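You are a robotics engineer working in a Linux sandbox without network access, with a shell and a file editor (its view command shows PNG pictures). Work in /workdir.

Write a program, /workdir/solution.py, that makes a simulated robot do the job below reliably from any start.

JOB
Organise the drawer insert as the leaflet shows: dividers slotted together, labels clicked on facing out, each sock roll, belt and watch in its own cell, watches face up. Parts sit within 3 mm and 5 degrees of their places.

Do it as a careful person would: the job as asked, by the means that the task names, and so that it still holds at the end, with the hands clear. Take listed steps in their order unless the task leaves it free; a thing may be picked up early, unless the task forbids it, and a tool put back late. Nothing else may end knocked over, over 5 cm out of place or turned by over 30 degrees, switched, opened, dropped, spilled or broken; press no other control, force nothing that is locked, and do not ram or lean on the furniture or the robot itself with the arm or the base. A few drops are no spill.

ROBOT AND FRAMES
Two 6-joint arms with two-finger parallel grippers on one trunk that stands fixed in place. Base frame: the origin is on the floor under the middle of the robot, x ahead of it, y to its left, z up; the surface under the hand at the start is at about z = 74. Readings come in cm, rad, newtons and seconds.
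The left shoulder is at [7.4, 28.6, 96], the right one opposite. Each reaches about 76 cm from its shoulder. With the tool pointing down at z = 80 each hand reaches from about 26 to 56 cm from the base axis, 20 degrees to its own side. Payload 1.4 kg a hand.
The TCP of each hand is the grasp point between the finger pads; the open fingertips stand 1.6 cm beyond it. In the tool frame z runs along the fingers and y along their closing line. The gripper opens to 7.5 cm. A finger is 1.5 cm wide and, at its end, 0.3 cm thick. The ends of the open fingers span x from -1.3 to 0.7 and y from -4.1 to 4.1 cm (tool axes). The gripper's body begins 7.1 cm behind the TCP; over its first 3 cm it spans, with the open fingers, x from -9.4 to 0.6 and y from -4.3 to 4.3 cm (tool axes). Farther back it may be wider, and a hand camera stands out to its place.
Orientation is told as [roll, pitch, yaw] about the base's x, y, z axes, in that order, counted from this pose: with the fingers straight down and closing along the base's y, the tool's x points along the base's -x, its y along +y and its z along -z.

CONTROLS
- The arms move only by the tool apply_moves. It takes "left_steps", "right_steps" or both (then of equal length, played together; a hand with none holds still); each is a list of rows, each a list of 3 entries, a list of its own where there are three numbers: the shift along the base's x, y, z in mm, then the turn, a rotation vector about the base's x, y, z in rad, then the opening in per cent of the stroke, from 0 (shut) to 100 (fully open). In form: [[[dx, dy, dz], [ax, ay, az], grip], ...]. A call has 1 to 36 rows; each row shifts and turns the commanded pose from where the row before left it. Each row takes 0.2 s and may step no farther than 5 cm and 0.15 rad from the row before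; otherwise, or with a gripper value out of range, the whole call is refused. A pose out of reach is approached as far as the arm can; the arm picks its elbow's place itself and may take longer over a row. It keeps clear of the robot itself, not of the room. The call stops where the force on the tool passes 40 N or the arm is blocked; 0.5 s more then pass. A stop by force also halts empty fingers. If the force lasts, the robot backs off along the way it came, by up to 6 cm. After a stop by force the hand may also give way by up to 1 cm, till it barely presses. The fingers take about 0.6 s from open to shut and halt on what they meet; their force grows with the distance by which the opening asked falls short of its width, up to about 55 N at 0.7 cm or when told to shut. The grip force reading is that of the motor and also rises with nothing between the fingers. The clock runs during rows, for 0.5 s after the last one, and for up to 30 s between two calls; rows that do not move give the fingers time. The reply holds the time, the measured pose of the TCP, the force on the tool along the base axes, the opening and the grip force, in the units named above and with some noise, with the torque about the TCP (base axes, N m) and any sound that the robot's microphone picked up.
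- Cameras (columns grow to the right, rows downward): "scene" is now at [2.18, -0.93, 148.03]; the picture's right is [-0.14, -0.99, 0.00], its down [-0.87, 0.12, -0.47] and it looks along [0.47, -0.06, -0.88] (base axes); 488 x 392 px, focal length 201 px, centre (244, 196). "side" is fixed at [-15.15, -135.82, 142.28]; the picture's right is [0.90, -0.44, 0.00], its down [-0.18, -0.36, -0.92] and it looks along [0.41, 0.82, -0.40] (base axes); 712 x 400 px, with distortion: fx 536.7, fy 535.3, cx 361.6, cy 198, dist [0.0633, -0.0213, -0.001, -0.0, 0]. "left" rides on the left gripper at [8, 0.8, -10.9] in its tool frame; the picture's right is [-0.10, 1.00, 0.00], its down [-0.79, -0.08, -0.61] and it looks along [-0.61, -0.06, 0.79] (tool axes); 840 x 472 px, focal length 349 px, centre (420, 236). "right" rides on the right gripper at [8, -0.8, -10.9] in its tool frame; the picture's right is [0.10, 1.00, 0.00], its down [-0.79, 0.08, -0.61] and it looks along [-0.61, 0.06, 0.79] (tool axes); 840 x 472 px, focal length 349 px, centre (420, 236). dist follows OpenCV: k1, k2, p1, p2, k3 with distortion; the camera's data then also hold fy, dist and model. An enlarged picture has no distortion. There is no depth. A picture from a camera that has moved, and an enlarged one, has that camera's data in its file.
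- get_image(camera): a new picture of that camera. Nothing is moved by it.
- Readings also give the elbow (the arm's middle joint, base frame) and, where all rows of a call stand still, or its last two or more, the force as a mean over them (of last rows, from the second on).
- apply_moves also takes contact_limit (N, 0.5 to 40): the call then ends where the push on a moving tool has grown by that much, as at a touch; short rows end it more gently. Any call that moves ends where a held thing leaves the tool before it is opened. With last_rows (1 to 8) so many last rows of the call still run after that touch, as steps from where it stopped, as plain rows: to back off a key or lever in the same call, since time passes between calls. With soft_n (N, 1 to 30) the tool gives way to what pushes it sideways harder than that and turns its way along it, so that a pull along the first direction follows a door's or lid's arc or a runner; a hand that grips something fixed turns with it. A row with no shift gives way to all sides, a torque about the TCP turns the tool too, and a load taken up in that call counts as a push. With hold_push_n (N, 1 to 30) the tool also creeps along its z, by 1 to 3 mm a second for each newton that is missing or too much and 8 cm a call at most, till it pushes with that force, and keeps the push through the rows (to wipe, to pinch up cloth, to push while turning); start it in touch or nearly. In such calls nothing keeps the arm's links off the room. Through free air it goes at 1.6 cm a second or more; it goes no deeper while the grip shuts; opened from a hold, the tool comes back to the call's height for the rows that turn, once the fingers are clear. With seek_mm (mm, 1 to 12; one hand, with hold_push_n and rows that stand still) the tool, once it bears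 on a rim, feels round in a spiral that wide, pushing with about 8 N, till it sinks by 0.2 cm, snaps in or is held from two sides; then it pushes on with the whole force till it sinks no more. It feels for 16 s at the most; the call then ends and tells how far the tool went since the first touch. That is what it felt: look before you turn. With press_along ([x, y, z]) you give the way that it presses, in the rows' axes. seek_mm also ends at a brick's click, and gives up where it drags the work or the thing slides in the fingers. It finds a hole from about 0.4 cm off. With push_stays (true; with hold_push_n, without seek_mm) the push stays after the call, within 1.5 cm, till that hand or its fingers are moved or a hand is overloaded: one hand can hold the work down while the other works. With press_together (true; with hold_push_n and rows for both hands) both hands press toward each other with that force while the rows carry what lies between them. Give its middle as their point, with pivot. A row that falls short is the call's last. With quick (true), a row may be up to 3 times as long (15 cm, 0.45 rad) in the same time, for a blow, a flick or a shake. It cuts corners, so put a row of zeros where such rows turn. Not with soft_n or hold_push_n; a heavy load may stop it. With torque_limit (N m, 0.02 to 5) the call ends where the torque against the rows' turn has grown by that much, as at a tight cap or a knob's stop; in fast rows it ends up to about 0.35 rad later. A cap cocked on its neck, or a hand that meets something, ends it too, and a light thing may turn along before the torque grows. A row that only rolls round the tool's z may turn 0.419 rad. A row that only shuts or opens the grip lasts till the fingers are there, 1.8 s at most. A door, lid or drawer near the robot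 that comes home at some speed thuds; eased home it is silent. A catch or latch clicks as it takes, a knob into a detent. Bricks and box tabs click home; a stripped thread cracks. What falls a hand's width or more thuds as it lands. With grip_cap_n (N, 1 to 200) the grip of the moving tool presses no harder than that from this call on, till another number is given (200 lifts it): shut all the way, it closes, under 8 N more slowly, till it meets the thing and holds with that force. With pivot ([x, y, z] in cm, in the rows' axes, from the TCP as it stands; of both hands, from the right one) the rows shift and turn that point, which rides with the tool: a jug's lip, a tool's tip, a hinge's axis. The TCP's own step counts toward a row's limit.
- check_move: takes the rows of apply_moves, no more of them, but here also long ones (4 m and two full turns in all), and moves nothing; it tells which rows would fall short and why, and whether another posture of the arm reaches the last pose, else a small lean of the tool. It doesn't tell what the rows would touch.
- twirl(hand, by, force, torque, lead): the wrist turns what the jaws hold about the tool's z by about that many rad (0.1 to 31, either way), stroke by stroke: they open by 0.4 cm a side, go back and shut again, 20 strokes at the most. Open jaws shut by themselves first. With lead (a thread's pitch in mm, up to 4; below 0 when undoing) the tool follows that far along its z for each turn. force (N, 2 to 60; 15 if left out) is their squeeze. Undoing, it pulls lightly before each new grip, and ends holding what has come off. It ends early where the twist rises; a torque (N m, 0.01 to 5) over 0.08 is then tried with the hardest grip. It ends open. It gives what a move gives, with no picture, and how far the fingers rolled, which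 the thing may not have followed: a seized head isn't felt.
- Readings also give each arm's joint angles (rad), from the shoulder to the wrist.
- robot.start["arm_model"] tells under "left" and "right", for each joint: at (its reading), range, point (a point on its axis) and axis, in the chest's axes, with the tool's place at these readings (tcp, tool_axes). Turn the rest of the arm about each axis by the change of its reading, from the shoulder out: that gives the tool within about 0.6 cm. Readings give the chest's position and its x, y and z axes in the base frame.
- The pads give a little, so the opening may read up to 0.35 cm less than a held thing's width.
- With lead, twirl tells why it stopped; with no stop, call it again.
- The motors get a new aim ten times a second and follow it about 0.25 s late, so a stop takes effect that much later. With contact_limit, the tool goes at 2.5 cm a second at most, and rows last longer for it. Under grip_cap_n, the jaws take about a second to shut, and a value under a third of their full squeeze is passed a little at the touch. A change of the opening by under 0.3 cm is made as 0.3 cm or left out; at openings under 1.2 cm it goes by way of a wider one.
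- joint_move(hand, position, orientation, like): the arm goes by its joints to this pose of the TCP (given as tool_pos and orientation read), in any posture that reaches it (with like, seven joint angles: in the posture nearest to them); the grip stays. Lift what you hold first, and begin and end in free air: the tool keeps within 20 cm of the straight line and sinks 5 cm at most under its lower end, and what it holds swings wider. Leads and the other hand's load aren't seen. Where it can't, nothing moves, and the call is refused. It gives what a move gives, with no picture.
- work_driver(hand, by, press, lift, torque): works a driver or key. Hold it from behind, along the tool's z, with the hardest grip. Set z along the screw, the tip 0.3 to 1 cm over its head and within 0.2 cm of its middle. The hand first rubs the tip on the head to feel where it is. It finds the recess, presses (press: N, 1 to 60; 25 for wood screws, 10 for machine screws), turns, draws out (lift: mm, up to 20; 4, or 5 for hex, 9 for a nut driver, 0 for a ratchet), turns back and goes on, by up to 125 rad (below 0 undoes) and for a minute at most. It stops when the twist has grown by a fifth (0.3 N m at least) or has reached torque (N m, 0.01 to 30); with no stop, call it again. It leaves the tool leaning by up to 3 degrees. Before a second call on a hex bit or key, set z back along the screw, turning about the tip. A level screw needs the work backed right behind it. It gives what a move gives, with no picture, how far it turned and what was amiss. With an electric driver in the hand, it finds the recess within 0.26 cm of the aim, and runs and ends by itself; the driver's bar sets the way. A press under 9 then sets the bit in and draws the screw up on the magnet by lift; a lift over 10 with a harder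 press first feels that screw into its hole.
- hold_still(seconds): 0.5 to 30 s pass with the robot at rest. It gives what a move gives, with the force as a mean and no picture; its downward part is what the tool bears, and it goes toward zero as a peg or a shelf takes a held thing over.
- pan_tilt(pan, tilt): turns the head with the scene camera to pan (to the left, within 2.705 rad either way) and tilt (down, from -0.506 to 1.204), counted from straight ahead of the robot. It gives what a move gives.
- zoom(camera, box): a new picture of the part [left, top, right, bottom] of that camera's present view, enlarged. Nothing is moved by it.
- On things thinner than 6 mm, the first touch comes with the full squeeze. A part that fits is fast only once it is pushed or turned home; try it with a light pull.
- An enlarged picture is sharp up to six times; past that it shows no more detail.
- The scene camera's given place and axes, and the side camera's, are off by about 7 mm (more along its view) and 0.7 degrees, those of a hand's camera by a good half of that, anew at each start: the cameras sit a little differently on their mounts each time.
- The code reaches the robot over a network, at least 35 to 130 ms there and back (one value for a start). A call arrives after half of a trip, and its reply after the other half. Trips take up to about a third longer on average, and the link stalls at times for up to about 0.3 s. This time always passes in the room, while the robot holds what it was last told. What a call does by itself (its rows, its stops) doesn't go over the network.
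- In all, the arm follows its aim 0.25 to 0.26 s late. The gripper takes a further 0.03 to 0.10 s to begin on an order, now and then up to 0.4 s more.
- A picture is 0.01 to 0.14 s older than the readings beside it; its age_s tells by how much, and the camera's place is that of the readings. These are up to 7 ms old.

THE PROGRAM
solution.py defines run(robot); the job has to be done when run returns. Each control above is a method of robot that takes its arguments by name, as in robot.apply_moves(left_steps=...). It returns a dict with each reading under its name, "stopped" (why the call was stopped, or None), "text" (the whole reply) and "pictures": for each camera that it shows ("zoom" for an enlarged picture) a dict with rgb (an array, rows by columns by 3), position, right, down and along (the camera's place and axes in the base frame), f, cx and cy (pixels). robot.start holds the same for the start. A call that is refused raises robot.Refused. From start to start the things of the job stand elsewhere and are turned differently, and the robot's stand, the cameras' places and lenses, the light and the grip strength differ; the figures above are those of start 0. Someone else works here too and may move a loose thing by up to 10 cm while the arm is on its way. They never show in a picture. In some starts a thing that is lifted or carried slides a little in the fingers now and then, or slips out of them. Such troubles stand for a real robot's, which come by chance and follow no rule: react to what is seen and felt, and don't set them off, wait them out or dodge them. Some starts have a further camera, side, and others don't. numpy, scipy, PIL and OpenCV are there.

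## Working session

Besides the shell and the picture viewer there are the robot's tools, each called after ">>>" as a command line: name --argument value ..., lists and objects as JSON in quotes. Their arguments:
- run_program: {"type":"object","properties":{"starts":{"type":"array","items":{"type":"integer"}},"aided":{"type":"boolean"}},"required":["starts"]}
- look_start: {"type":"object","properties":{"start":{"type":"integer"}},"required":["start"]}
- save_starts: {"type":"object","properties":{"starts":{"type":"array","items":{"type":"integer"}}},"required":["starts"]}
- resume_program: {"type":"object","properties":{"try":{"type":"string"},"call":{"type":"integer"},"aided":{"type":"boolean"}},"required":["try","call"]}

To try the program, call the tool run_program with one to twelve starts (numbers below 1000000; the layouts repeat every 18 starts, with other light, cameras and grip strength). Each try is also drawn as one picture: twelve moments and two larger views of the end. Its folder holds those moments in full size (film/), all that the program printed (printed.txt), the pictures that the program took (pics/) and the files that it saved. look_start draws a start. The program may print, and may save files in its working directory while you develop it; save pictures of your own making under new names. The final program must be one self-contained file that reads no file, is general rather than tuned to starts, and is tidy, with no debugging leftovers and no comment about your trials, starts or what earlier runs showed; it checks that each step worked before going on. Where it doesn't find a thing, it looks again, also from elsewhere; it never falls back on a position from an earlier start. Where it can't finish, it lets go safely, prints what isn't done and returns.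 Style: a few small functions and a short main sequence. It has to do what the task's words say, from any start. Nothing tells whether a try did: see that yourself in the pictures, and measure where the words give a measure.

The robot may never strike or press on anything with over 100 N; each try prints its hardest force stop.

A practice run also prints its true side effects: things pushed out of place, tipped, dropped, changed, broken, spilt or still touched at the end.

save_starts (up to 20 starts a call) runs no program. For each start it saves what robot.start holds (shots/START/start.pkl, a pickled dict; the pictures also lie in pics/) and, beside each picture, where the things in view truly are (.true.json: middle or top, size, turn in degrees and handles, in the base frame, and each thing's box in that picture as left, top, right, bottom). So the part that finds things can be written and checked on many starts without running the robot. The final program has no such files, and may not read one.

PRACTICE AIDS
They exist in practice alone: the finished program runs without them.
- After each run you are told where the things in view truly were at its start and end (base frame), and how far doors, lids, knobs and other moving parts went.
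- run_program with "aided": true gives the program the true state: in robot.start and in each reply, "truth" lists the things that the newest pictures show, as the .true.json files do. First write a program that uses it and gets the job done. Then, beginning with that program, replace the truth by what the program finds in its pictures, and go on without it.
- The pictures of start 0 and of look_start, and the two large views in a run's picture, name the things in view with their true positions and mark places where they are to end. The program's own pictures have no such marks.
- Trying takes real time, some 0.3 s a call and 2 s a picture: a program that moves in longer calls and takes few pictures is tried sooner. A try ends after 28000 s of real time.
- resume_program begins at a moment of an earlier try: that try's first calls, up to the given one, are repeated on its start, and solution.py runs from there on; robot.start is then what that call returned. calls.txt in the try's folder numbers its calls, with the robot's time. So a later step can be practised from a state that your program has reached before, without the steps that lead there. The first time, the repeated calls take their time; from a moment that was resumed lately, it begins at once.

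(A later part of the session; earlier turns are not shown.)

```bash
cd /workdir && cat src/c_vision.py src/c_vision2.py
```

```text
# ---------------------------------------------------------------- fitting models to pictures

class View:
    """A picture and the pose of its camera (x right, y down, z along the view)."""

    def __init__(self, picture, T):
        self.T, self.f = T, picture['f']
        self.centre = np.array([picture['cx'], picture['cy']]) - 0.5
        self.image = cv2.GaussianBlur(picture['rgb'].astype(np.float32), (0, 0), 0.7)
        self.size = np.array(self.image.shape[1::-1])
        self.burnt = (self.image[..., :2].min(-1) > 232).astype(np.float32)
        self.cover = []

    def pixel(self, points):
        q = (points - self.T[:3, 3]) @ self.T[:3, :3]
        return self.centre + self.f * q[..., :2] / np.maximum(q[..., 2:], 0.01)

    def ray(self, uv):
        return np.insert((uv - self.centre) / self.f, 2, 1, axis=-1) @ self.T[:3, :3].T

    def on_level(self, uv, z):
        ray = self.ray(uv)
        return self.T[:3, 3] + ray * (z - self.T[2, 3]) / ray[..., 2:]

    def shows(self, uv, margin=3):
        return ((uv > margin) & (uv < self.size - 1 - margin)).all(-1)


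def camera_pose(picture):
    axes = np.column_stack([picture['right'], picture['down'], picture['along']])
    return frame(Rotation.from_matrix(axes).as_matrix(), picture['position'])


def sample(image, uv):
    """The image's values at an array of pixel positions."""
    flat = uv.reshape(-1, 2).astype(np.float32)
    grid = np.resize(flat, (len(flat) // 1024 + 1, 1024, 2))
    out = cv2.remap(image, grid, None, cv2.INTER_LINEAR, borderMode=cv2.BORDER_REPLICATE)
    return out.reshape(grid.size // 2, -1)[:len(flat)].reshape(uv.shape[:-1] + image.shape[2:])


def cast(view, things, uv, cover=True):
    """For each pixel the depth, the expected log colour and the index of the thing it shows."""
    depth, colour, index = np.full(len(uv), np.inf), np.zeros((len(uv), 3)), np.full(len(uv), -1)
    rays = view.ray(uv)
    for i, thing in enumerate(things + view.cover * cover):
        eye = apply(inv(thing.T), view.T[:3, 3]).astype(np.float32)
        local = (rays @ thing.T[:3, :3]).T.astype(np.float32)
        for faces, (corners, paint) in zip(thing.shape.faces, thing.shape.solids):
            outline = view.pixel(apply(thing.T, corners))
            low, high = outline.min(0), outline.max(0)
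            if (high < 0).any() or (low > view.size).any():
                continue
            k = np.flatnonzero((uv[:, 0] >= low[0]) & (uv[:, 0] <= high[0])
                               & (uv[:, 1] >= low[1]) & (uv[:, 1] <= high[1]))
            slope = faces[:, :3] @ local[:, k] + 1e-12
            t = -(faces[:, :3] @ eye + faces[:, 3])[:, None] / slope
            entry = np.where(slope < 0, t, -np.inf)
            near = entry.max(0)
            hit = (near > 0) & (near < np.where(slope > 0, t, np.inf).min(0)) & (near < depth[k])
            up = faces[entry[:, hit].argmax(0), :3] @ thing.T[2, :3]
            k = k[hit]
            depth[k], index[k] = near[hit], i
            colour[k] = np.outer(0.58 + 0.42 * np.maximum(up, -0.3), paint)
    return depth, np.log(colour + 12), index


def expected_edges(view, movers, others, most=900):
    """Visible edge points of the movers, with their normals in the picture and their contrasts."""
    points = np.vstack([apply(t.T, t.shape.points) for t in movers])
    dirs = np.vstack([t.shape.dirs @ t.T[:3, :3].T for t in movers])
    sharp = np.concatenate([t.shape.sharp for t in movers])
    keep = np.flatnonzero(view.shows(view.pixel(points)))
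    keep = RNG.permutation(keep)[:4 * most]
    depth = (points[keep] - view.T[:3, 3]) @ view.T[:3, 2]
    keep = keep[cast(view, movers + others, view.pixel(points[keep]))[0] > depth - 0.04]
    points, uv = points[keep], view.pixel(points[keep])
    along = view.pixel(points + 0.01 * dirs[keep]) - uv
    normal = along[:, ::-1] * [1, -1] / (norm(along)[:, None] + 1e-9)
    _, colour, index = cast(view, movers + others, np.vstack([uv + 1.2 * normal, uv - 1.2 * normal]))
    contrast, (near, far) = colour[:len(uv)] - colour[len(uv):], index.reshape(2, -1)
    real = (sharp[keep] | (near != far)) & (near >= 0) & (far >= 0)
    keep = np.flatnonzero(real & (norm(contrast) > 0.3))[:most]
    return points[keep], normal[keep], contrast[keep] / norm(contrast[keep])[:, None]


def measure_edges(view, points, normal, contrast, reach):
    """Where the picture has such an edge within reach pixels of each point, and how clearly."""
    uv, steps = view.pixel(points), np.arange(-reach - 1.5, reach + 1.6, 0.5)
    line = uv[:, None] + steps[:, None] * normal[:, None]
    side = normal[:, None, ::-1] * [1, -1]
    profile = sum(sample(view.image, line + s * side) for s in (-1.3, 0, 1.3)) / 3
    level = cv2.blur(profile, (9, 1)) if len(uv) else profile
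    slope = ((profile[:, 2:] - profile[:, :-2]) / (level.mean(1, keepdims=True) + 12)
             * contrast[:, None]).sum(2)
    peak = (slope[:, 1:-1] >= slope[:, :-2]) & (slope[:, 1:-1] > slope[:, 2:])
    score = peak * np.sqrt(slope[:, 1:-1].clip(0, 0.5)) * np.exp(-(steps[2:-2] / reach) ** 2)
    i, k = np.arange(len(uv)), score.argmax(1) + 1
    a, b, c = slope[i, k - 1], slope[i, k], slope[i, k + 1]
    offset = steps[k + 1] + 0.25 * np.clip((a - c) / np.minimum(a - 2 * b + c, -1e-6), -1, 1)
    return uv + offset[:, None] * normal, np.clip((b - 0.025) / 0.07, 0, 1) * (score.max(1) > 0)


def pixel_rates(view, points, normal, centre):
    """How fast each point moves along its normal in the picture as its thing is nudged."""
    q = (points - view.T[:3, 3]) @ view.T[:3, :3]
    g = np.c_[normal, -(normal * q[:, :2]).sum(1) / q[:, 2]] * view.f / q[:, 2:]
    g = g @ view.T[:3, :3].T
    return np.c_[g, np.cross(points - centre, g)]


def fit(views, movers, others, doubt, centre=None):
    """Moves things as one body, within the doubt, till their edges meet those in the pictures.

    Returns the share of the expected edges that were found, and the information on the pose.
    """
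    start = [t.T for t in movers]
    centre = start[0][:3, 3] if centre is None else centre
    x, share, info = np.zeros(6), 0.0, np.zeros((6, 6))
    for stage in (2.5, 1.2, 0.5, 0.0):
        seen = []
        for view in views:
            points, normal, contrast = expected_edges(view, movers, others)
            if len(points) > 5:
                blur = np.median(norm(pixel_rates(view, points, normal, centre) @ doubt))
                reach = round(np.clip(stage * blur, 2, 2 + 4 * stage))
                seen.append((view, apply(start[0] @ inv(movers[0].T), points), normal, reach,
                             *measure_edges(view, points, normal, contrast, reach)))
        if not seen:
            break
        for _ in range(4):
            move = nudge(np.eye(4), doubt @ x, centre)
            info, pull, found = np.zeros((6, 6)), np.zeros(6), np.zeros(2)
            for view, points, normal, reach, edge, clear in seen:
                points = apply(move, points)
                miss = ((edge - view.pixel(points)) * normal).sum(1)
                J = pixel_rates(view, points, normal, apply(move, centre))
                w = clear / (1 + (miss / (0.3 * reach)) ** 2) * min(1, 60 / len(miss)) / 0.4 ** 2
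                info, pull = info + (J.T * w) @ J, pull + J.T @ (w * miss)
                hit = clear * (abs(miss) < 1.2)
                blind = np.prod([sample(view.burnt, view.pixel(points) + s * normal) for s in (-3, 3)], 0)
                found += hit.sum(), np.maximum(hit, 1 - 0.7 * blind).sum()
            x += np.linalg.solve(doubt.T @ info @ doubt + np.eye(6), doubt.T @ pull - x)
        share = found[0] / found[1]
        for thing, T in zip(movers, start):
            thing.T = nudge(T, doubt @ x, centre)
    return share, info


def anneal(score, size, count=500, rounds=8):
    """The vector, of about unit spread, with the best score; score rates many at once."""
    X = RNG.normal(size=(4 * count, size))
    for k in range(rounds):
        best = X[np.argsort(0.0015 * (X ** 2).sum(1) - score(X))[:count // 20]]
        a, b, c = best[RNG.integers(len(best), size=(3, count))]
        X = np.vstack([best, a + 0.5 * (b - c) + RNG.normal(size=a.shape) * 0.3 * 0.65 ** k])
    return best[0]


def match(views, movers, others, doubt, centre):
    """Moves things as one body, from far off, till their edges lie near those in the pictures."""
    for flank, part in ((9, 1.0), (4, 0.3)):
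        seen = [(view, np.log(cv2.GaussianBlur(view.image, (0, 0), flank / 2) + 12),
                 *expected_edges(view, movers, others, 300 // len(views))) for view in views]
        seen = [entry for entry in seen if len(entry[2]) >= 20]
        if not seen:
            return

        def score(X):
            x, steps = X @ doubt.T * part, []
            R = Rotation.from_rotvec(x[:, 3:]).as_matrix().transpose(0, 2, 1)
            for view, image, points, normal, contrast in seen:
                uv = view.pixel((points - centre) @ R + centre + x[:, None, :3])
                step = sample(image, uv + flank / 2 * normal) - sample(image, uv - flank / 2 * normal)
                steps.append(np.einsum('ijk,jk->ij', step, contrast))
            return np.tanh(np.hstack(steps) / 0.4).mean(1)

        x = doubt @ anneal(score, 6) * part
        for thing in movers:
            thing.T = nudge(thing.T, x, centre)


def search(view, movers, others, doubt, centre, enough=0.75, tries=4):
    """Like fit, for things that may be far from where they are thought to be."""
    start, results = [t.T for t in movers], []
    while len(results) < tries and not any(r[0] > enough for r in results):
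        for thing, T in zip(movers, start):
            thing.T = T
        match([view], movers, others, doubt, centre)
        results.append((*fit([view], movers, others, doubt, centre), [t.T for t in movers]))
    share, info, poses = max(results, key=lambda r: r[0])
    for thing, T in zip(movers, poses):
        thing.T = T
    return share, info


# ---------------------------------------------------------------- finding things by their colours

def tones(colour):
    """Log brightness, log red over green and log blue over green."""
    return np.log(np.add(colour, 12.0)) @ np.array([[1, 3, 0], [1, -3, -3], [1, 0, 3]]) / 3


def mesh(xs, ys):
    return np.stack(np.meshgrid(xs, ys), -1).reshape(-1, 2).astype(float)


def balance(view, things):
    """Gives a view its tones, in a light set by mat and table, and what it would show if bare."""
    uv = mesh(*[np.arange(0, n, 4) for n in view.size])
    depth, colour, index = cast(view, things, uv)
    paint = np.exp(colour) - 12
    plain = np.min([norm(paint - c) for c in (MAT, WOOD)], 0) < 1
    image = view.image + 0.014 * (view.image - 185).clip(0) ** 2      # undoes the highlights' fading
    gain = np.median(paint[plain] / (sample(image, uv[plain]) + 1), 0) if plain.sum() > 30 else 1
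    view.tones = tones(np.minimum(image * gain, 330)).astype(np.float32)
    known = np.c_[tones(paint), np.minimum(depth, 200)]
    view.known = known.reshape(-1, (view.size[0] + 3) // 4, 4).astype(np.float32)
    return view


def unlike(found, expected, shading):
    """How badly tones go with the expected ones, whose brightness is only known so well."""
    miss = found - expected
    return np.minimum((miss[..., 0] / shading) ** 2 + (miss[..., 1:] ** 2).sum(-1)
                      / (0.09 + 0.2 * norm(expected[..., 1:])) ** 2, 9)


def ground(xy, rim=0.2):
    """The height of what a thing stands on at these places."""
    x, y = np.moveaxis(np.asarray(xy)[..., :2], -1, 0)
    return np.where((abs(x) < 12) & (abs(y) < 15), FLOOR_Z,
                    np.where((abs(x - 2) < 17 + rim) & (abs(y) < 44 + rim), 0, TABLE_Z))


def likeness(view, shape, R, spots):
    """How much more a view looks like this shape than bare at each spot, and how much it sees of it."""
    middle = np.median(spots, 0)
    thing = Thing(shape, frame(R, middle))
    outline = view.pixel(apply(thing.T, shape.corners))
    low, high = outline.min(0), outline.max(0)
    if not view.shows(outline).any() or norm(high - low) > view.size[0]:
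        return np.zeros((2, len(spots)))
    uv = mesh(*np.linspace(1.15 * low - 0.15 * high, 1.15 * high - 0.15 * low, 19).T)
    depth, colour, index = cast(view, [thing], uv, cover=False)
    inside = index == 0
    depth[~inside] = np.median(depth[inside])
    points = view.T[:3, 3] + view.ray(uv) * depth[:, None] - middle
    expected = tones(np.exp(colour[inside]) - 12)
    uv, depth = view.pixel(spots[:, None] + points), depth + ((spots - middle) @ view.T[:3, 2])[:, None]
    found, known = sample(view.tones, uv), sample(view.known, uv / 4)
    bare = np.minimum(unlike(found, known[..., :3] - (0.15, 0, 0), 0.45), 5)
    for colour in (MAT, WOOD):
        bare = np.minimum(bare, unlike(found, tones(colour) - (0.15, 0, 0), 0.45) + 2)
    seen = (depth < known[..., 3] + 0.5) & view.shows(uv, 0)
    shading = np.where(points[inside, 2] > shape.high[:, 2].max() - 0.9, 0.22, 0.55)
    own = (bare[:, inside] - unlike(found[:, inside], expected, shading)) * seen[:, inside]
    spill = (bare[:, ~inside] - unlike(found[:, ~inside], np.median(expected, 0), 0.4)).clip(0)
    return np.array([own.sum(1) - 0.7 * (spill * seen[:, ~inside]).sum(1),
                     seen[:, inside].sum(1)]) / inside.sum()


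def off_colour(views, thing, others):
    """How unlike a thing's own colours the pixels are that should show its top."""
    misses = []
    for view in views:
        outline = view.pixel(apply(thing.T, thing.shape.corners))
        uv = mesh(*np.linspace(outline.min(0), outline.max(0), 19).T)
        depth, colour, index = cast(view, [thing] + others, uv)
        height = view.T[2, 3] + view.ray(uv)[:, 2] * depth - apply(thing.T, thing.shape.corners)[:, 2].max()
        top = (index == 0) & (height > -0.9) & view.shows(uv)
        misses += list(unlike(sample(view.tones, uv), tones(np.exp(colour) - 12), 0.4)[top])
    return np.mean(misses or [9])


def item_poses(views, name, xy, turns):
    """The likeness of an item at these places, which lie close together, in its best turn; and that."""
    spots = np.c_[xy, ground(xy)]
    yaws = np.arange(1 if 'belt' in name else turns) * np.pi / turns
    sums = np.array([sum(likeness(view, ITEMS[name][0], rz(yaw), spots) for view in views) for yaw in yaws])
    scores = (sums[:, 0] - 0.3) / (sums[:, 1] + 0.15)
    return scores.max(0), yaws[scores.argmax(0)]


def refine_item(views, name, xy, reach):
    """The best pose of an item within reach of a place, and its likeness."""
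    for radius, turns in ((reach, 6), (reach / 3, 18)):
        spots = xy + mesh(*[np.linspace(-radius, radius, 7)] * 2)
        scores, yaws = item_poses(views, name, spots, turns)
        best = scores.argmax()
        xy = spots[best]
    return frame(rz(yaws[best]), np.r_[xy, ground(xy)]), scores[best]


def find_items(views, names, xy):
    """Poses and likenesses of the named items among these places, no two in one place."""
    tiles = np.unique(xy // 11, axis=0, return_inverse=True)[1].ravel()
    scores, spots = np.full(len(xy), -9.0), []
    for name, k in itertools.product(names, np.unique(tiles)):
        scores[tiles == k] = np.maximum(scores[tiles == k], item_poses(views, name, xy[tiles == k], 1)[0])
    for _ in range(len(names) + 2):
        spots.append(xy[scores.argmax()])
        scores[norm(xy - spots[-1]) < 4.4] = -9
    near = mesh(*[(-0.6, 0, 0.6)] * 2)
    table = np.array([[item_poses(views, name, p + near, 2)[0].max() for p in spots] for name in names])
    poses = {}
    for i, k in np.argwhere((table > table.max(0) - 2) & (table > -2) | (table == table.max(1)[:, None])):
        poses[i, k], table[i, k] = refine_item(views, names[i], spots[k], 0.9)
    chosen = zip(*linear_sum_assignment(table, maximize=True))
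    log('ITEM TABLE', names, '\n', table.round(1), '\n', np.array(spots).round().T)
    return {names[i]: (poses[i, k], table[i, k]) for i, k in chosen if (i, k) in poses}


def label_blobs(view, name):
    """The patches of a label's colour that may be it: each one's area, place and pixels."""
    a, b, glare = view.tones[..., 1], view.tones[..., 2], view.image[..., 0] > 240
    mask = {'pink label': (a + b > 0.25) & (a > 0.12) & (a < 1.0) & (b < 0.55) & (b > -0.03),
            'green label': (a + b < -0.3) & (a < -0.04) & (b < 0.3 * a),
            'yellow label': (b + 1.2 * a.clip(0.02, 0.15) + 0.18 * glare < -0.27)
            & (b < -1.5 * a) & (a > -0.08)}[name]
    mask = cv2.medianBlur(mask.astype(np.uint8), 3)
    _, index, stats, _ = cv2.connectedComponentsWithStats(cv2.dilate(mask, np.ones((3, 3))))
    blobs = []
    for k in 1 + np.argsort(-stats[1:, cv2.CC_STAT_AREA])[:8]:
        uv = np.argwhere((index == k) & (mask > 0))[:, ::-1]
        depth = np.median(sample(view.known, uv / 4)[:, 3]) - 1
        blobs.append((len(uv) * (depth / view.f) ** 2, view.T[:3, 3] + depth * view.ray(uv.mean(0)), uv))
    return [blob for blob in blobs if 1.2 < blob[0] < 28]


def label_signs(view, name, point):
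    """A map of what speaks for a label near a point: 1 on it, -1 off it, 0 where glare hides which."""
    near = 4 * view.f / norm(point - view.T[:3, 3])
    own = np.zeros(view.burnt.shape, bool)
    for *_, uv in label_blobs(view, name):
        own[uv[:, 1], uv[:, 0]] = norm(uv.mean(0) - view.pixel(point)) < near

    def joined(more):
        index = cv2.connectedComponents(cv2.dilate(np.uint8(own | more), np.ones((5, 5))))[1]
        return (own | more) & np.isin(index, np.unique(index[own]))

    burnt = (view.burnt > 0) & (view.image[..., 2] > (0 if 'yellow' in name else 230))
    mat = cv2.erode(np.uint8(norm(view.known[..., :3] - tones(MAT)) < 0.01), np.ones((3, 3)))
    mat = np.kron(mat, np.ones((4, 4)))[:len(own), :own.shape[1]] > 0
    own = joined(burnt & mat)
    return own * np.float32(1) + joined(burnt) - 1


def agreement(view, signs, thing, others):
    """How well a label's visible part, but not its white text field, covers the signs for it; up to 1."""
    outline = view.pixel(apply(thing.T, thing.shape.corners)).clip(0, view.size)
    uv = mesh(*[np.arange(low, high + 1, 2) for low, high in zip(outline.min(0), outline.max(0))])
    _, colour, index = cast(view, [thing] + others, uv)
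    weight = (index == 0) * np.where(np.ptp(colour, axis=1) < 0.15, -1, 4)
    return sample(signs, uv) @ weight / max((signs > 0).sum(), weight.sum() / 2)


def fit_label(views, name, point, others, likely):
    """The pose of the label near a point, how well it fits these views and how much better than others."""
    shape, ways = LABELS[name][0], rounded(1, 1, 2, 24)
    seen = {view: label_signs(view, name, point) for view in views}
    views = [view for view in views if seen[view].max() > 0]
    if len(views) < 2:
        return None, 0.0, 0.0
    corners = shape.corners[ConvexHull(shape.corners).vertices]
    inner, outer = [np.array([(np.argwhere(seen[view] >= sign)[:, ::-1] @ ways.T).max(0) + 0.5
                              for view in views]) for sign in (1, 0)]

    def misses(x, T):
        points = apply(nudge(T, x), corners)
        far = np.array([(view.pixel(points) @ ways.T).max(0) for view in views])
        over = 0.1 * (far - inner) + 0.9 * np.minimum(far - inner, 0) + 0.5 * (far - outer).clip(0)
        return np.r_[over.ravel(), 30 * np.minimum(points[:, 2] - ground(points, -0.3), 0)]

    guesses = []
    for R in Rotation.create_group('O').as_matrix():
        best = least_squares(misses, np.zeros(6), loss='soft_l1', max_nfev=25, args=[frame(R, point)])
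        T = nudge(frame(R, point), best.x)
        if all(norm(gap(T, other)[3:]) > 0.3 for _, other in guesses):
            guesses.append((best.cost, T))
    guesses, results = [T for _, T in sorted(guesses, key=lambda g: g[0])[:6]], []
    for T, afar in itertools.product(guesses + [likely] * (likely is not None), (False, True)):
        label = Thing(shape, T)
        if afar:
            match(views, [label], others, spread(0.2, 8), label.middle())
        share = fit(views, [label], others, spread(0.1, 3), label.middle())[0]
        covered = np.mean([agreement(view, seen[view], label, others) for view in views])
        afloat = max(0, abs(clearance([label], others)) - 0.1)
        results.append((share + covered - afloat - 0.04 * afar + 0.15 * (T is likely), share, label.T))
    score, share, T = max(results, key=lambda r: r[0])
    log('   fit_label', round(score, 2))
    return T, share, score - max([0] + [r[0] for r in results if norm(gap(r[2], T)[3:]) > 0.5])
```

```bash
cd /workdir && cat src/d_arm.py src/e_motion.py
```

```text
# ---------------------------------------------------------------- the arms

DOWN = np.diag([-1.0, 1, -1])
UPPER_ARM, FOREARM, WRIST, HAND = 26.4, np.array([24.5, 0, 6]), 7.4, np.array([-4.4, 0, -16.63])
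JOINT_LOW = np.array([-2.4, -1.2, 0.58, -1.46, -1.45, -1.97])
JOINT_HIGH = np.array([2.4, 1.9, 2.9, 1.46, 1.45, 1.97])
TUCKED = np.array([0.1, 1.7, 1.1])       # shoulder, elbow and wrist that hold the hand high and near
STIFFNESS = np.array([80, 80, 80, 10, 10, 10])


def hand_pose(p, yaw=0.0, pitch=0.0, roll=0.0):
    """A pose of the hand; it points down at first, and a pitch leans it the way it faces."""
    return frame(rz(yaw) @ ry(-pitch) @ rx(roll) @ DOWN, p)


def chain(q):
    """The pose of the hand from the arm's foot, and a point on and the axis of each joint."""
    turned = rz(q[0])
    shoulder = 2 * turned[:, 0]
    elbow = shoulder + UPPER_ARM * (turned @ ry(q[1]))[:, 2]
    wrist = elbow + turned @ ry(q[1] + q[2] - np.pi / 2) @ FOREARM
    pitched = turned @ ry(q[1] + q[2] + q[3] - np.pi)
    knuckle = wrist - WRIST * pitched[:, 2]
    R = pitched @ rx(q[4]) @ rz(q[5])
    return (frame(R @ DOWN, knuckle + R @ HAND),
            np.array([0 * elbow, shoulder, elbow, wrist, knuckle, knuckle]),
            np.array([turned[:, 2], *[turned[:, 1]] * 3, pitched[:, 0], R[:, 2]]))


def angles_for(T):
    """The joint angles for a pose of the hand from the arm's foot; NaN where it is too far."""
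    R = T[:3, :3] @ DOWN
    knuckle = T[:3, 3] - R @ HAND
    turn = np.arctan2(knuckle[1], knuckle[0])
    M = rz(-turn) @ R
    pitch = np.arctan2(M[0, 2], M[2, 2])
    r = np.hypot(*knuckle[:2]) - 2 + WRIST * np.sin(pitch)
    z = knuckle[2] + WRIST * np.cos(pitch)
    length = np.hypot(FOREARM[0], FOREARM[2])
    cos = (r * r + z * z - UPPER_ARM ** 2 - length ** 2) / (2 * UPPER_ARM * length)
    bend = np.arccos(cos) if abs(cos) <= 1 else np.nan
    shoulder = np.arctan2(r, z) - np.arctan2(length * np.sin(bend), UPPER_ARM + length * cos)
    elbow = bend + np.arctan2(FOREARM[2], FOREARM[0])
    return np.array([turn, shoulder, elbow, np.pi + pitch - shoulder - elbow,
                     -np.arcsin(np.clip(M[1, 2], -1, 1)), np.arctan2(M[1, 0], M[1, 1])])


def weight_torques(T, points, axes):
    """About what each joint bears of the arm's own weight (N m)."""
    middles = np.vstack([(points[:-1] + points[1:]) / 2, apply(T, [-3.5, 0, -9])])
    masses = np.triu(np.tile([0, 1.4, 1.0, 0.4, 0.4, 0.9], (6, 1)))
    lever = masses @ middles - masses.sum(1)[:, None] * points
    return 0.098 * (lever[:, 0] * axes[:, 1] - lever[:, 1] * axes[:, 0])


USUAL = np.array([0, 0.5, 1.4, np.pi - 1.9, 0, 0])
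USUAL_HAND = chain(USUAL)[0]


class Calibration:
    """Learns, picture by picture, where a hand and its camera truly are for the angles read."""
    SIGMA = np.r_[np.array([1, 1, 1, 4, 3, 4]) * DEG,    # zero of each joint
                  [1.0] * 3, [1.5 * DEG] * 3,            # foot of the arm
                  [0.1] * 3, [0.45 * DEG] * 3,           # length of the hand, turn of its camera
                  np.array([0, .1, .1, .5, .5, .5]) * DEG + 1e-6,    # sag under weight
                  [0.12 * DEG] * 6,                      # play, by the way a joint last moved
                  [0.4] * 3, 0.15]                       # trim of the readings, and its limit
    NOISE = spread(0.03, 0.08)

    def __init__(self, foot, mount):
        self.foot, self.mount = foot, mount
        self.x, self.cov, self.sightings = np.zeros(34), np.eye(34), []

    def offset(self, q, play, p):
        """The true angles less those read, which are trimmed to place the hand well in a usual posture."""
        T, points, axes = chain(q)
        trim = 0.85 * (USUAL_HAND - chain(USUAL + p[:6])[0])[:3, 3] + p[30:33]
        turns = np.linalg.solve(np.c_[np.cross(axes, T[:3, 3] - points), axes].T, np.r_[trim, 0, 0, 0])
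        turns /= max(1, abs(turns).max() / 0.13 / np.exp(p[33]))
        return p[:6] + p[18:24] * weight_torques(T, points, axes) + p[24:30] * play + turns

    def hand(self, q, play, x=None):
        p = self.SIGMA * (self.x if x is None else x)
        return nudge(self.foot, p[6:12]) @ chain(q + self.offset(q, play, p))[0] @ shift(*p[12:15])

    def angles(self, T, play=0.0, rounds=4):
        p = self.SIGMA * self.x
        q = true = angles_for(inv(nudge(self.foot, p[6:12])) @ T @ shift(*-p[12:15]))
        for _ in range(0 if np.isnan(true).any() else rounds):
            q = true - self.offset(q, play, p)
        return q

    def camera(self, q, play, x=None):
        x = self.x if x is None else x
        turn = nudge(np.eye(4), np.r_[0, 0, 0, (self.SIGMA * x)[15:18]])
        return self.hand(q, play, x) @ turn @ self.mount

    def rates(self, q, play):
        T = self.camera(q, play)
        return np.array([gap(T, self.camera(q, play, self.x + d)) for d in np.eye(34) / 50]).T * 50

    def doubt(self, rates):
        return np.linalg.cholesky(rates @ self.cov @ rates.T + 4 * self.NOISE @ self.NOISE.T)

    def learn(self, q, play, rates, camera, info):
        info = np.linalg.solve(np.eye(6) + info @ self.NOISE @ self.NOISE.T, info)
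        self.sightings = [s for s in self.sightings if abs(s[0] - q).max() > 0.03][-80:]
        self.sightings.append((q, play, rates, camera, info))
        self.solve()

    def solve(self):
        """Fits the sightings, giving most weight to those near the last one."""
        for stage in range(3):
            total, pull = np.eye(34), -self.x
            for q, play, rates, camera, info in self.sightings:
                miss = gap(self.camera(q, play), camera)
                weight = info / (1 + (miss @ info @ miss / 25 if stage else 0))
                weight /= 1 + (norm(q - self.sightings[-1][0]) / 0.6) ** 2
                total, pull = total + rates.T @ weight @ rates, pull + rates.T @ weight @ miss
            self.cov = np.linalg.inv(total)
            self.x = self.x + self.cov @ pull

    def renew(self):
        """Fits all sightings afresh, about what has been learnt so far."""
        self.sightings = [(q, play, self.rates(q, play), *rest) for q, play, _, *rest in self.sightings]
        self.solve()


def read_pose(reading, side):
    """The pose of a hand in the robot's base frame, as its motors tell it."""
    R = Rotation.from_euler('xyz', reading[side + '_orientation']).as_matrix()
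    return frame(R @ DOWN, reading[side + '_tool_pos'])


FEET = {'left': shift(6, 30, 96), 'right': shift(6, -30, 96)}


def find_mount(pictures, mount, width):
    """Where a hand's camera truly sits on it, from the outline of the fingers in its pictures."""
    view = View(dict(pictures[0], rgb=np.mean([p['rgb'] for p in pictures], 0)), mount)
    *parts, body = hand_parts(np.eye(4), width)
    parts, view.cover = [Thing(BACKDROP)] + parts, [body]
    share, _ = search(view, parts, [], spread(0.5, 0.2), np.zeros(3), 0.9, 8)
    return inv(parts[0].T) @ view.T, share
# ---------------------------------------------------------------- moving an arm

def clearances(parts, obstacles, cap):
    """The least distance of each obstacle from these things, up to cap."""
    points = np.vstack([apply(t.T, t.shape.points) for t in parts])
    low, high, least = points.min(0) - cap, points.max(0) + cap, np.full(len(obstacles), float(cap))
    for k, obstacle in enumerate(obstacles):
        corners = apply(obstacle.T, obstacle.shape.corners)
        if (corners.min(0) < high).all() and (corners.max(0) > low).all():
            least[k] = obstacle.distance(points, cap).min()
            edges = apply(obstacle.T, obstacle.shape.points)
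            edges = edges[((edges > low) & (edges < high)).all(1)]
            if len(edges):
                least[k] = min(least[k], *[t.distance(edges, cap).min() for t in parts])
    return least


def clearance(parts, obstacles, cap=2.0):
    return clearances(parts, obstacles, cap).min()


def raised(hand, height):
    """A hand's pose moved up, square to its closing line."""
    up = np.array([0, 0, 1]) - hand[2, 1] * hand[:3, 1]
    return shift(*up * height / norm(up)) @ hand


def eased(count):
    return (1 - np.cos(np.pi * np.arange(1, count + 1) / count)) / 2


class Arm:
    """Brings a hand to true poses in the world, against the friction in the arm's joints."""

    def __init__(self, robot, side):
        self.robot, self.side = robot, side
        mount = inv(read_pose(robot.start, side)) @ camera_pose(robot.start['pictures'][side])
        self.calibration = Calibration(FEET[side], mount)
        self.q = self.aim = angles_for(inv(FEET[side]) @ read_pose(robot.start, side))
        self.play, self.bias = np.zeros(6), np.zeros(6)
        self.drag = np.array([0.25, 0.8, 0.45, 0.55, 0.55, 0.4]) * DEG
        self.opening, self.held, self.hold, self.span = 7.5, None, None, 0.0
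        self.heard, self.astray = '', False
        self.update(robot.start)

    def update(self, reply):
        q = angles_for(inv(FEET[self.side]) @ read_pose(reply, self.side))
        self.play = np.clip(self.play + (q - self.q) / (0.15 * DEG), -1, 1)
        self.q, self.reply, self.width = q, reply, reply[self.side + '_width']
        self.T = self.calibration.hand(q, self.play)
        if self.held and self.width < 0.4 * self.span:
            self.held = None
        if self.held:
            self.held.T = self.T @ self.hold

    def parts(self, T=None, width=None):
        """The hand and what it holds, at a pose."""
        T = self.T if T is None else T
        parts = hand_parts(T, self.width if width is None else width) + [Thing(WRIST_PARTS, T)]
        return parts + ([Thing(self.held.shape, T @ self.hold)] if self.held else [])

    def outline(self):
        """All of the arm that can hide something from another camera."""
        joints = apply(self.calibration.foot, chain(self.q)[1][1:5])
        cube = box(*[(-4.5, 4.5)] * 3)
        links = Shape([(np.vstack([a + cube, b + cube]), BLACK) for a, b in zip(joints, joints[1:])], 50)
        return self.parts()[:4] + [Thing(links)]

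    def room(self, T):
        """How far (rad) the joints would be from their limits at a pose; below 0: out of reach."""
        q = self.calibration.angles(T, rounds=1)
        return np.nan_to_num(np.minimum(q - JOINT_LOW, JOINT_HIGH - q).min(), nan=-1.0)

    def send(self, aims, **options):
        """Commands these joint angles, one row each or more where the step is long."""
        rows, poses = [], [chain(aim)[0] for aim in [self.aim] + list(aims)]
        for A, B in zip(poses, poses[1:]):
            step = gap(A, B)
            n = int(max(norm(step[:3]) / 4.5, norm(step[3:]) / 0.14)) + 1
            rows += [[list(step[:3] * 10 / n), list(step[3:] / n), self.opening / 0.075]] * n
        self.aim, held = aims[-1], self.held
        for k in range(0, len(rows), 36):
            self.update(self.robot.apply_moves(**{self.side + '_steps': rows[k:k + 36]}, **options))
            self.heard += str(self.reply.get('heard', ''))
            faults = [text for key, text in self.reply.items()
                      if text and (key == 'stopped' or 'out of reach' in key)]
            if faults or held is not self.held:
                self.aim, self.astray = self.q + self.bias, True
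                raise Trouble(f'the {self.side} arm stopped: {(faults + ["the grip is empty"])[0]}')

    def back_off(self, height=6.0):
        """Lifts the hand from what it may touch; after a stop, it also sets the commanded pose anew."""
        for rise in (height, height / 2):
            if self.room(raised(self.T, rise)) > 0:
                self.slide(raised(self.T, rise), 1.0, not self.astray)
                break
        if self.astray:
            self.aim, self.astray = np.clip(self.q + self.bias, JOINT_LOW, JOINT_HIGH), False
            T = FEET[self.side] @ chain(self.aim)[0]
            angles = Rotation.from_matrix(T[:3, :3] @ DOWN).as_euler('xyz')
            self.update(self.robot.joint_move(hand=self.side, position=list(T[:3, 3]), orientation=list(angles),
                                              like=self.reply[self.side + '_joint angles']))

    def follow(self, path, free=True):
        """Moves through these joint angles, each aimed beyond by what its friction will take."""
        before, at, lead, way, aims = self.q, self.q, self.aim - self.q, np.zeros(6), []
        for q in path:
            moves = abs(q - at) > 0.07 * DEG
            way, at = np.where(moves, np.sign(q - at), way), np.where(moves, q, at)
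            aims.append(at + np.where(way, self.bias + self.drag * way, lead))
        self.send(aims + aims[-1:])
        if free:
            short = np.clip(at - self.q, -0.6 * DEG, 0.6 * DEG) * abs(way)
            stuck = abs(self.q - before) < 0.04 * DEG
            self.bias = self.bias + np.where(stuck, 0.07 * DEG * way, 0.25 * short)
            self.drag = np.maximum(self.drag + 0.08 * short * way, 0.1 * DEG)

    def slide(self, T, step=1.0, free=True):
        """Moves the hand in a straight line."""
        x = gap(self.T, T)
        count = int(1.6 * max(norm(x[:3]), 25 * norm(x[3:])) / step) + 1
        poses = [nudge(self.T, s * x) for s in eased(count)]
        if min(self.room(pose) for pose in poses) < -0.04:
            raise Trouble(f'a pose is out of reach of the {self.side} arm')
        change = self.calibration.angles(T) - self.q
        play = np.where(abs(change) > 0.3 * DEG, np.sign(change), self.play)
        self.follow([self.calibration.angles(pose, play) for pose in poses], free)

    def settle(self, T, within=0.1, points=np.zeros((1, 3)), tries=8):
        """Slides to a pose and corrects till the given points of the hand are near their places."""
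        for _ in range(tries):
            miss = norm(apply(self.T, points) - apply(T, points)).max()
            if miss < within and norm(gap(self.T, T)[3:]) < 10 * DEG * within:
                break
            self.slide(T)

    def bear(self, T, force, point):
        """Aims at a pose and so far beyond it that the arm's soft joints push with this force (N)."""
        q = self.calibration.angles(T)
        hand, points, axes = chain(q)
        X = hand @ inv(T)
        torques = np.cross(axes, apply(X, point) - points) @ X[:3, :3] @ force / 100
        goal = q + self.bias + torques / STIFFNESS + self.drag * np.tanh(torques / STIFFNESS / DEG)
        self.send([self.aim + s * (goal - self.aim) for s in (0.25, 0.5, 0.75, 1, 1)])

    def relax(self):
        """Takes the strain off the joints where they stand."""
        self.bear(self.T, np.zeros(3), self.T[:3, 3])

    def swing(self, goal, obstacles, margin=1.5):
        """Moves by the joints to these angles, in an arc high or near enough to clear the obstacles."""
        def room(q):
            return clearances(self.parts(self.calibration.hand(q, 0)), obstacles, margin)

        needed = np.minimum(room(self.q), room(goal))
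        needed = np.minimum(needed - 0.15, 0.7 * needed)
        for rise, tuck in ((0, 0), (0.1, 0), (0.2, 0), (0.35, 0), (0.1, 0.4), (0.2, 0.7), (0.5, 0), (0, 1),
                           (0.35, 1)):
            s = eased(int(max(abs(goal - self.q).max(), 2 * rise + tuck) / 0.05) + 3)
            path, arc = self.q + np.outer(s, goal - self.q), 4 * s * (1 - s)
            path[:, 1:4] += tuck * arc[:, None] * (TUCKED - path[:, 1:4])
            path[:, 1] -= rise * np.sqrt(arc)
            if all((room(q) >= needed).all() for q in path):
                return self.follow(path)
        raise Trouble(f'no free way for the {self.side} arm')

    def grip(self, opening, rows=3, **options):
        self.opening = float(np.clip(opening, 0, 7.5))
        self.send([self.aim] * rows, **options)

    def take(self, thing):
        self.held, self.hold = thing, inv(self.T) @ thing.T

    def let_go(self, extra=0.9):
        self.held = None
        self.grip(max(self.width, self.span) + extra)
        self.back_off()
```

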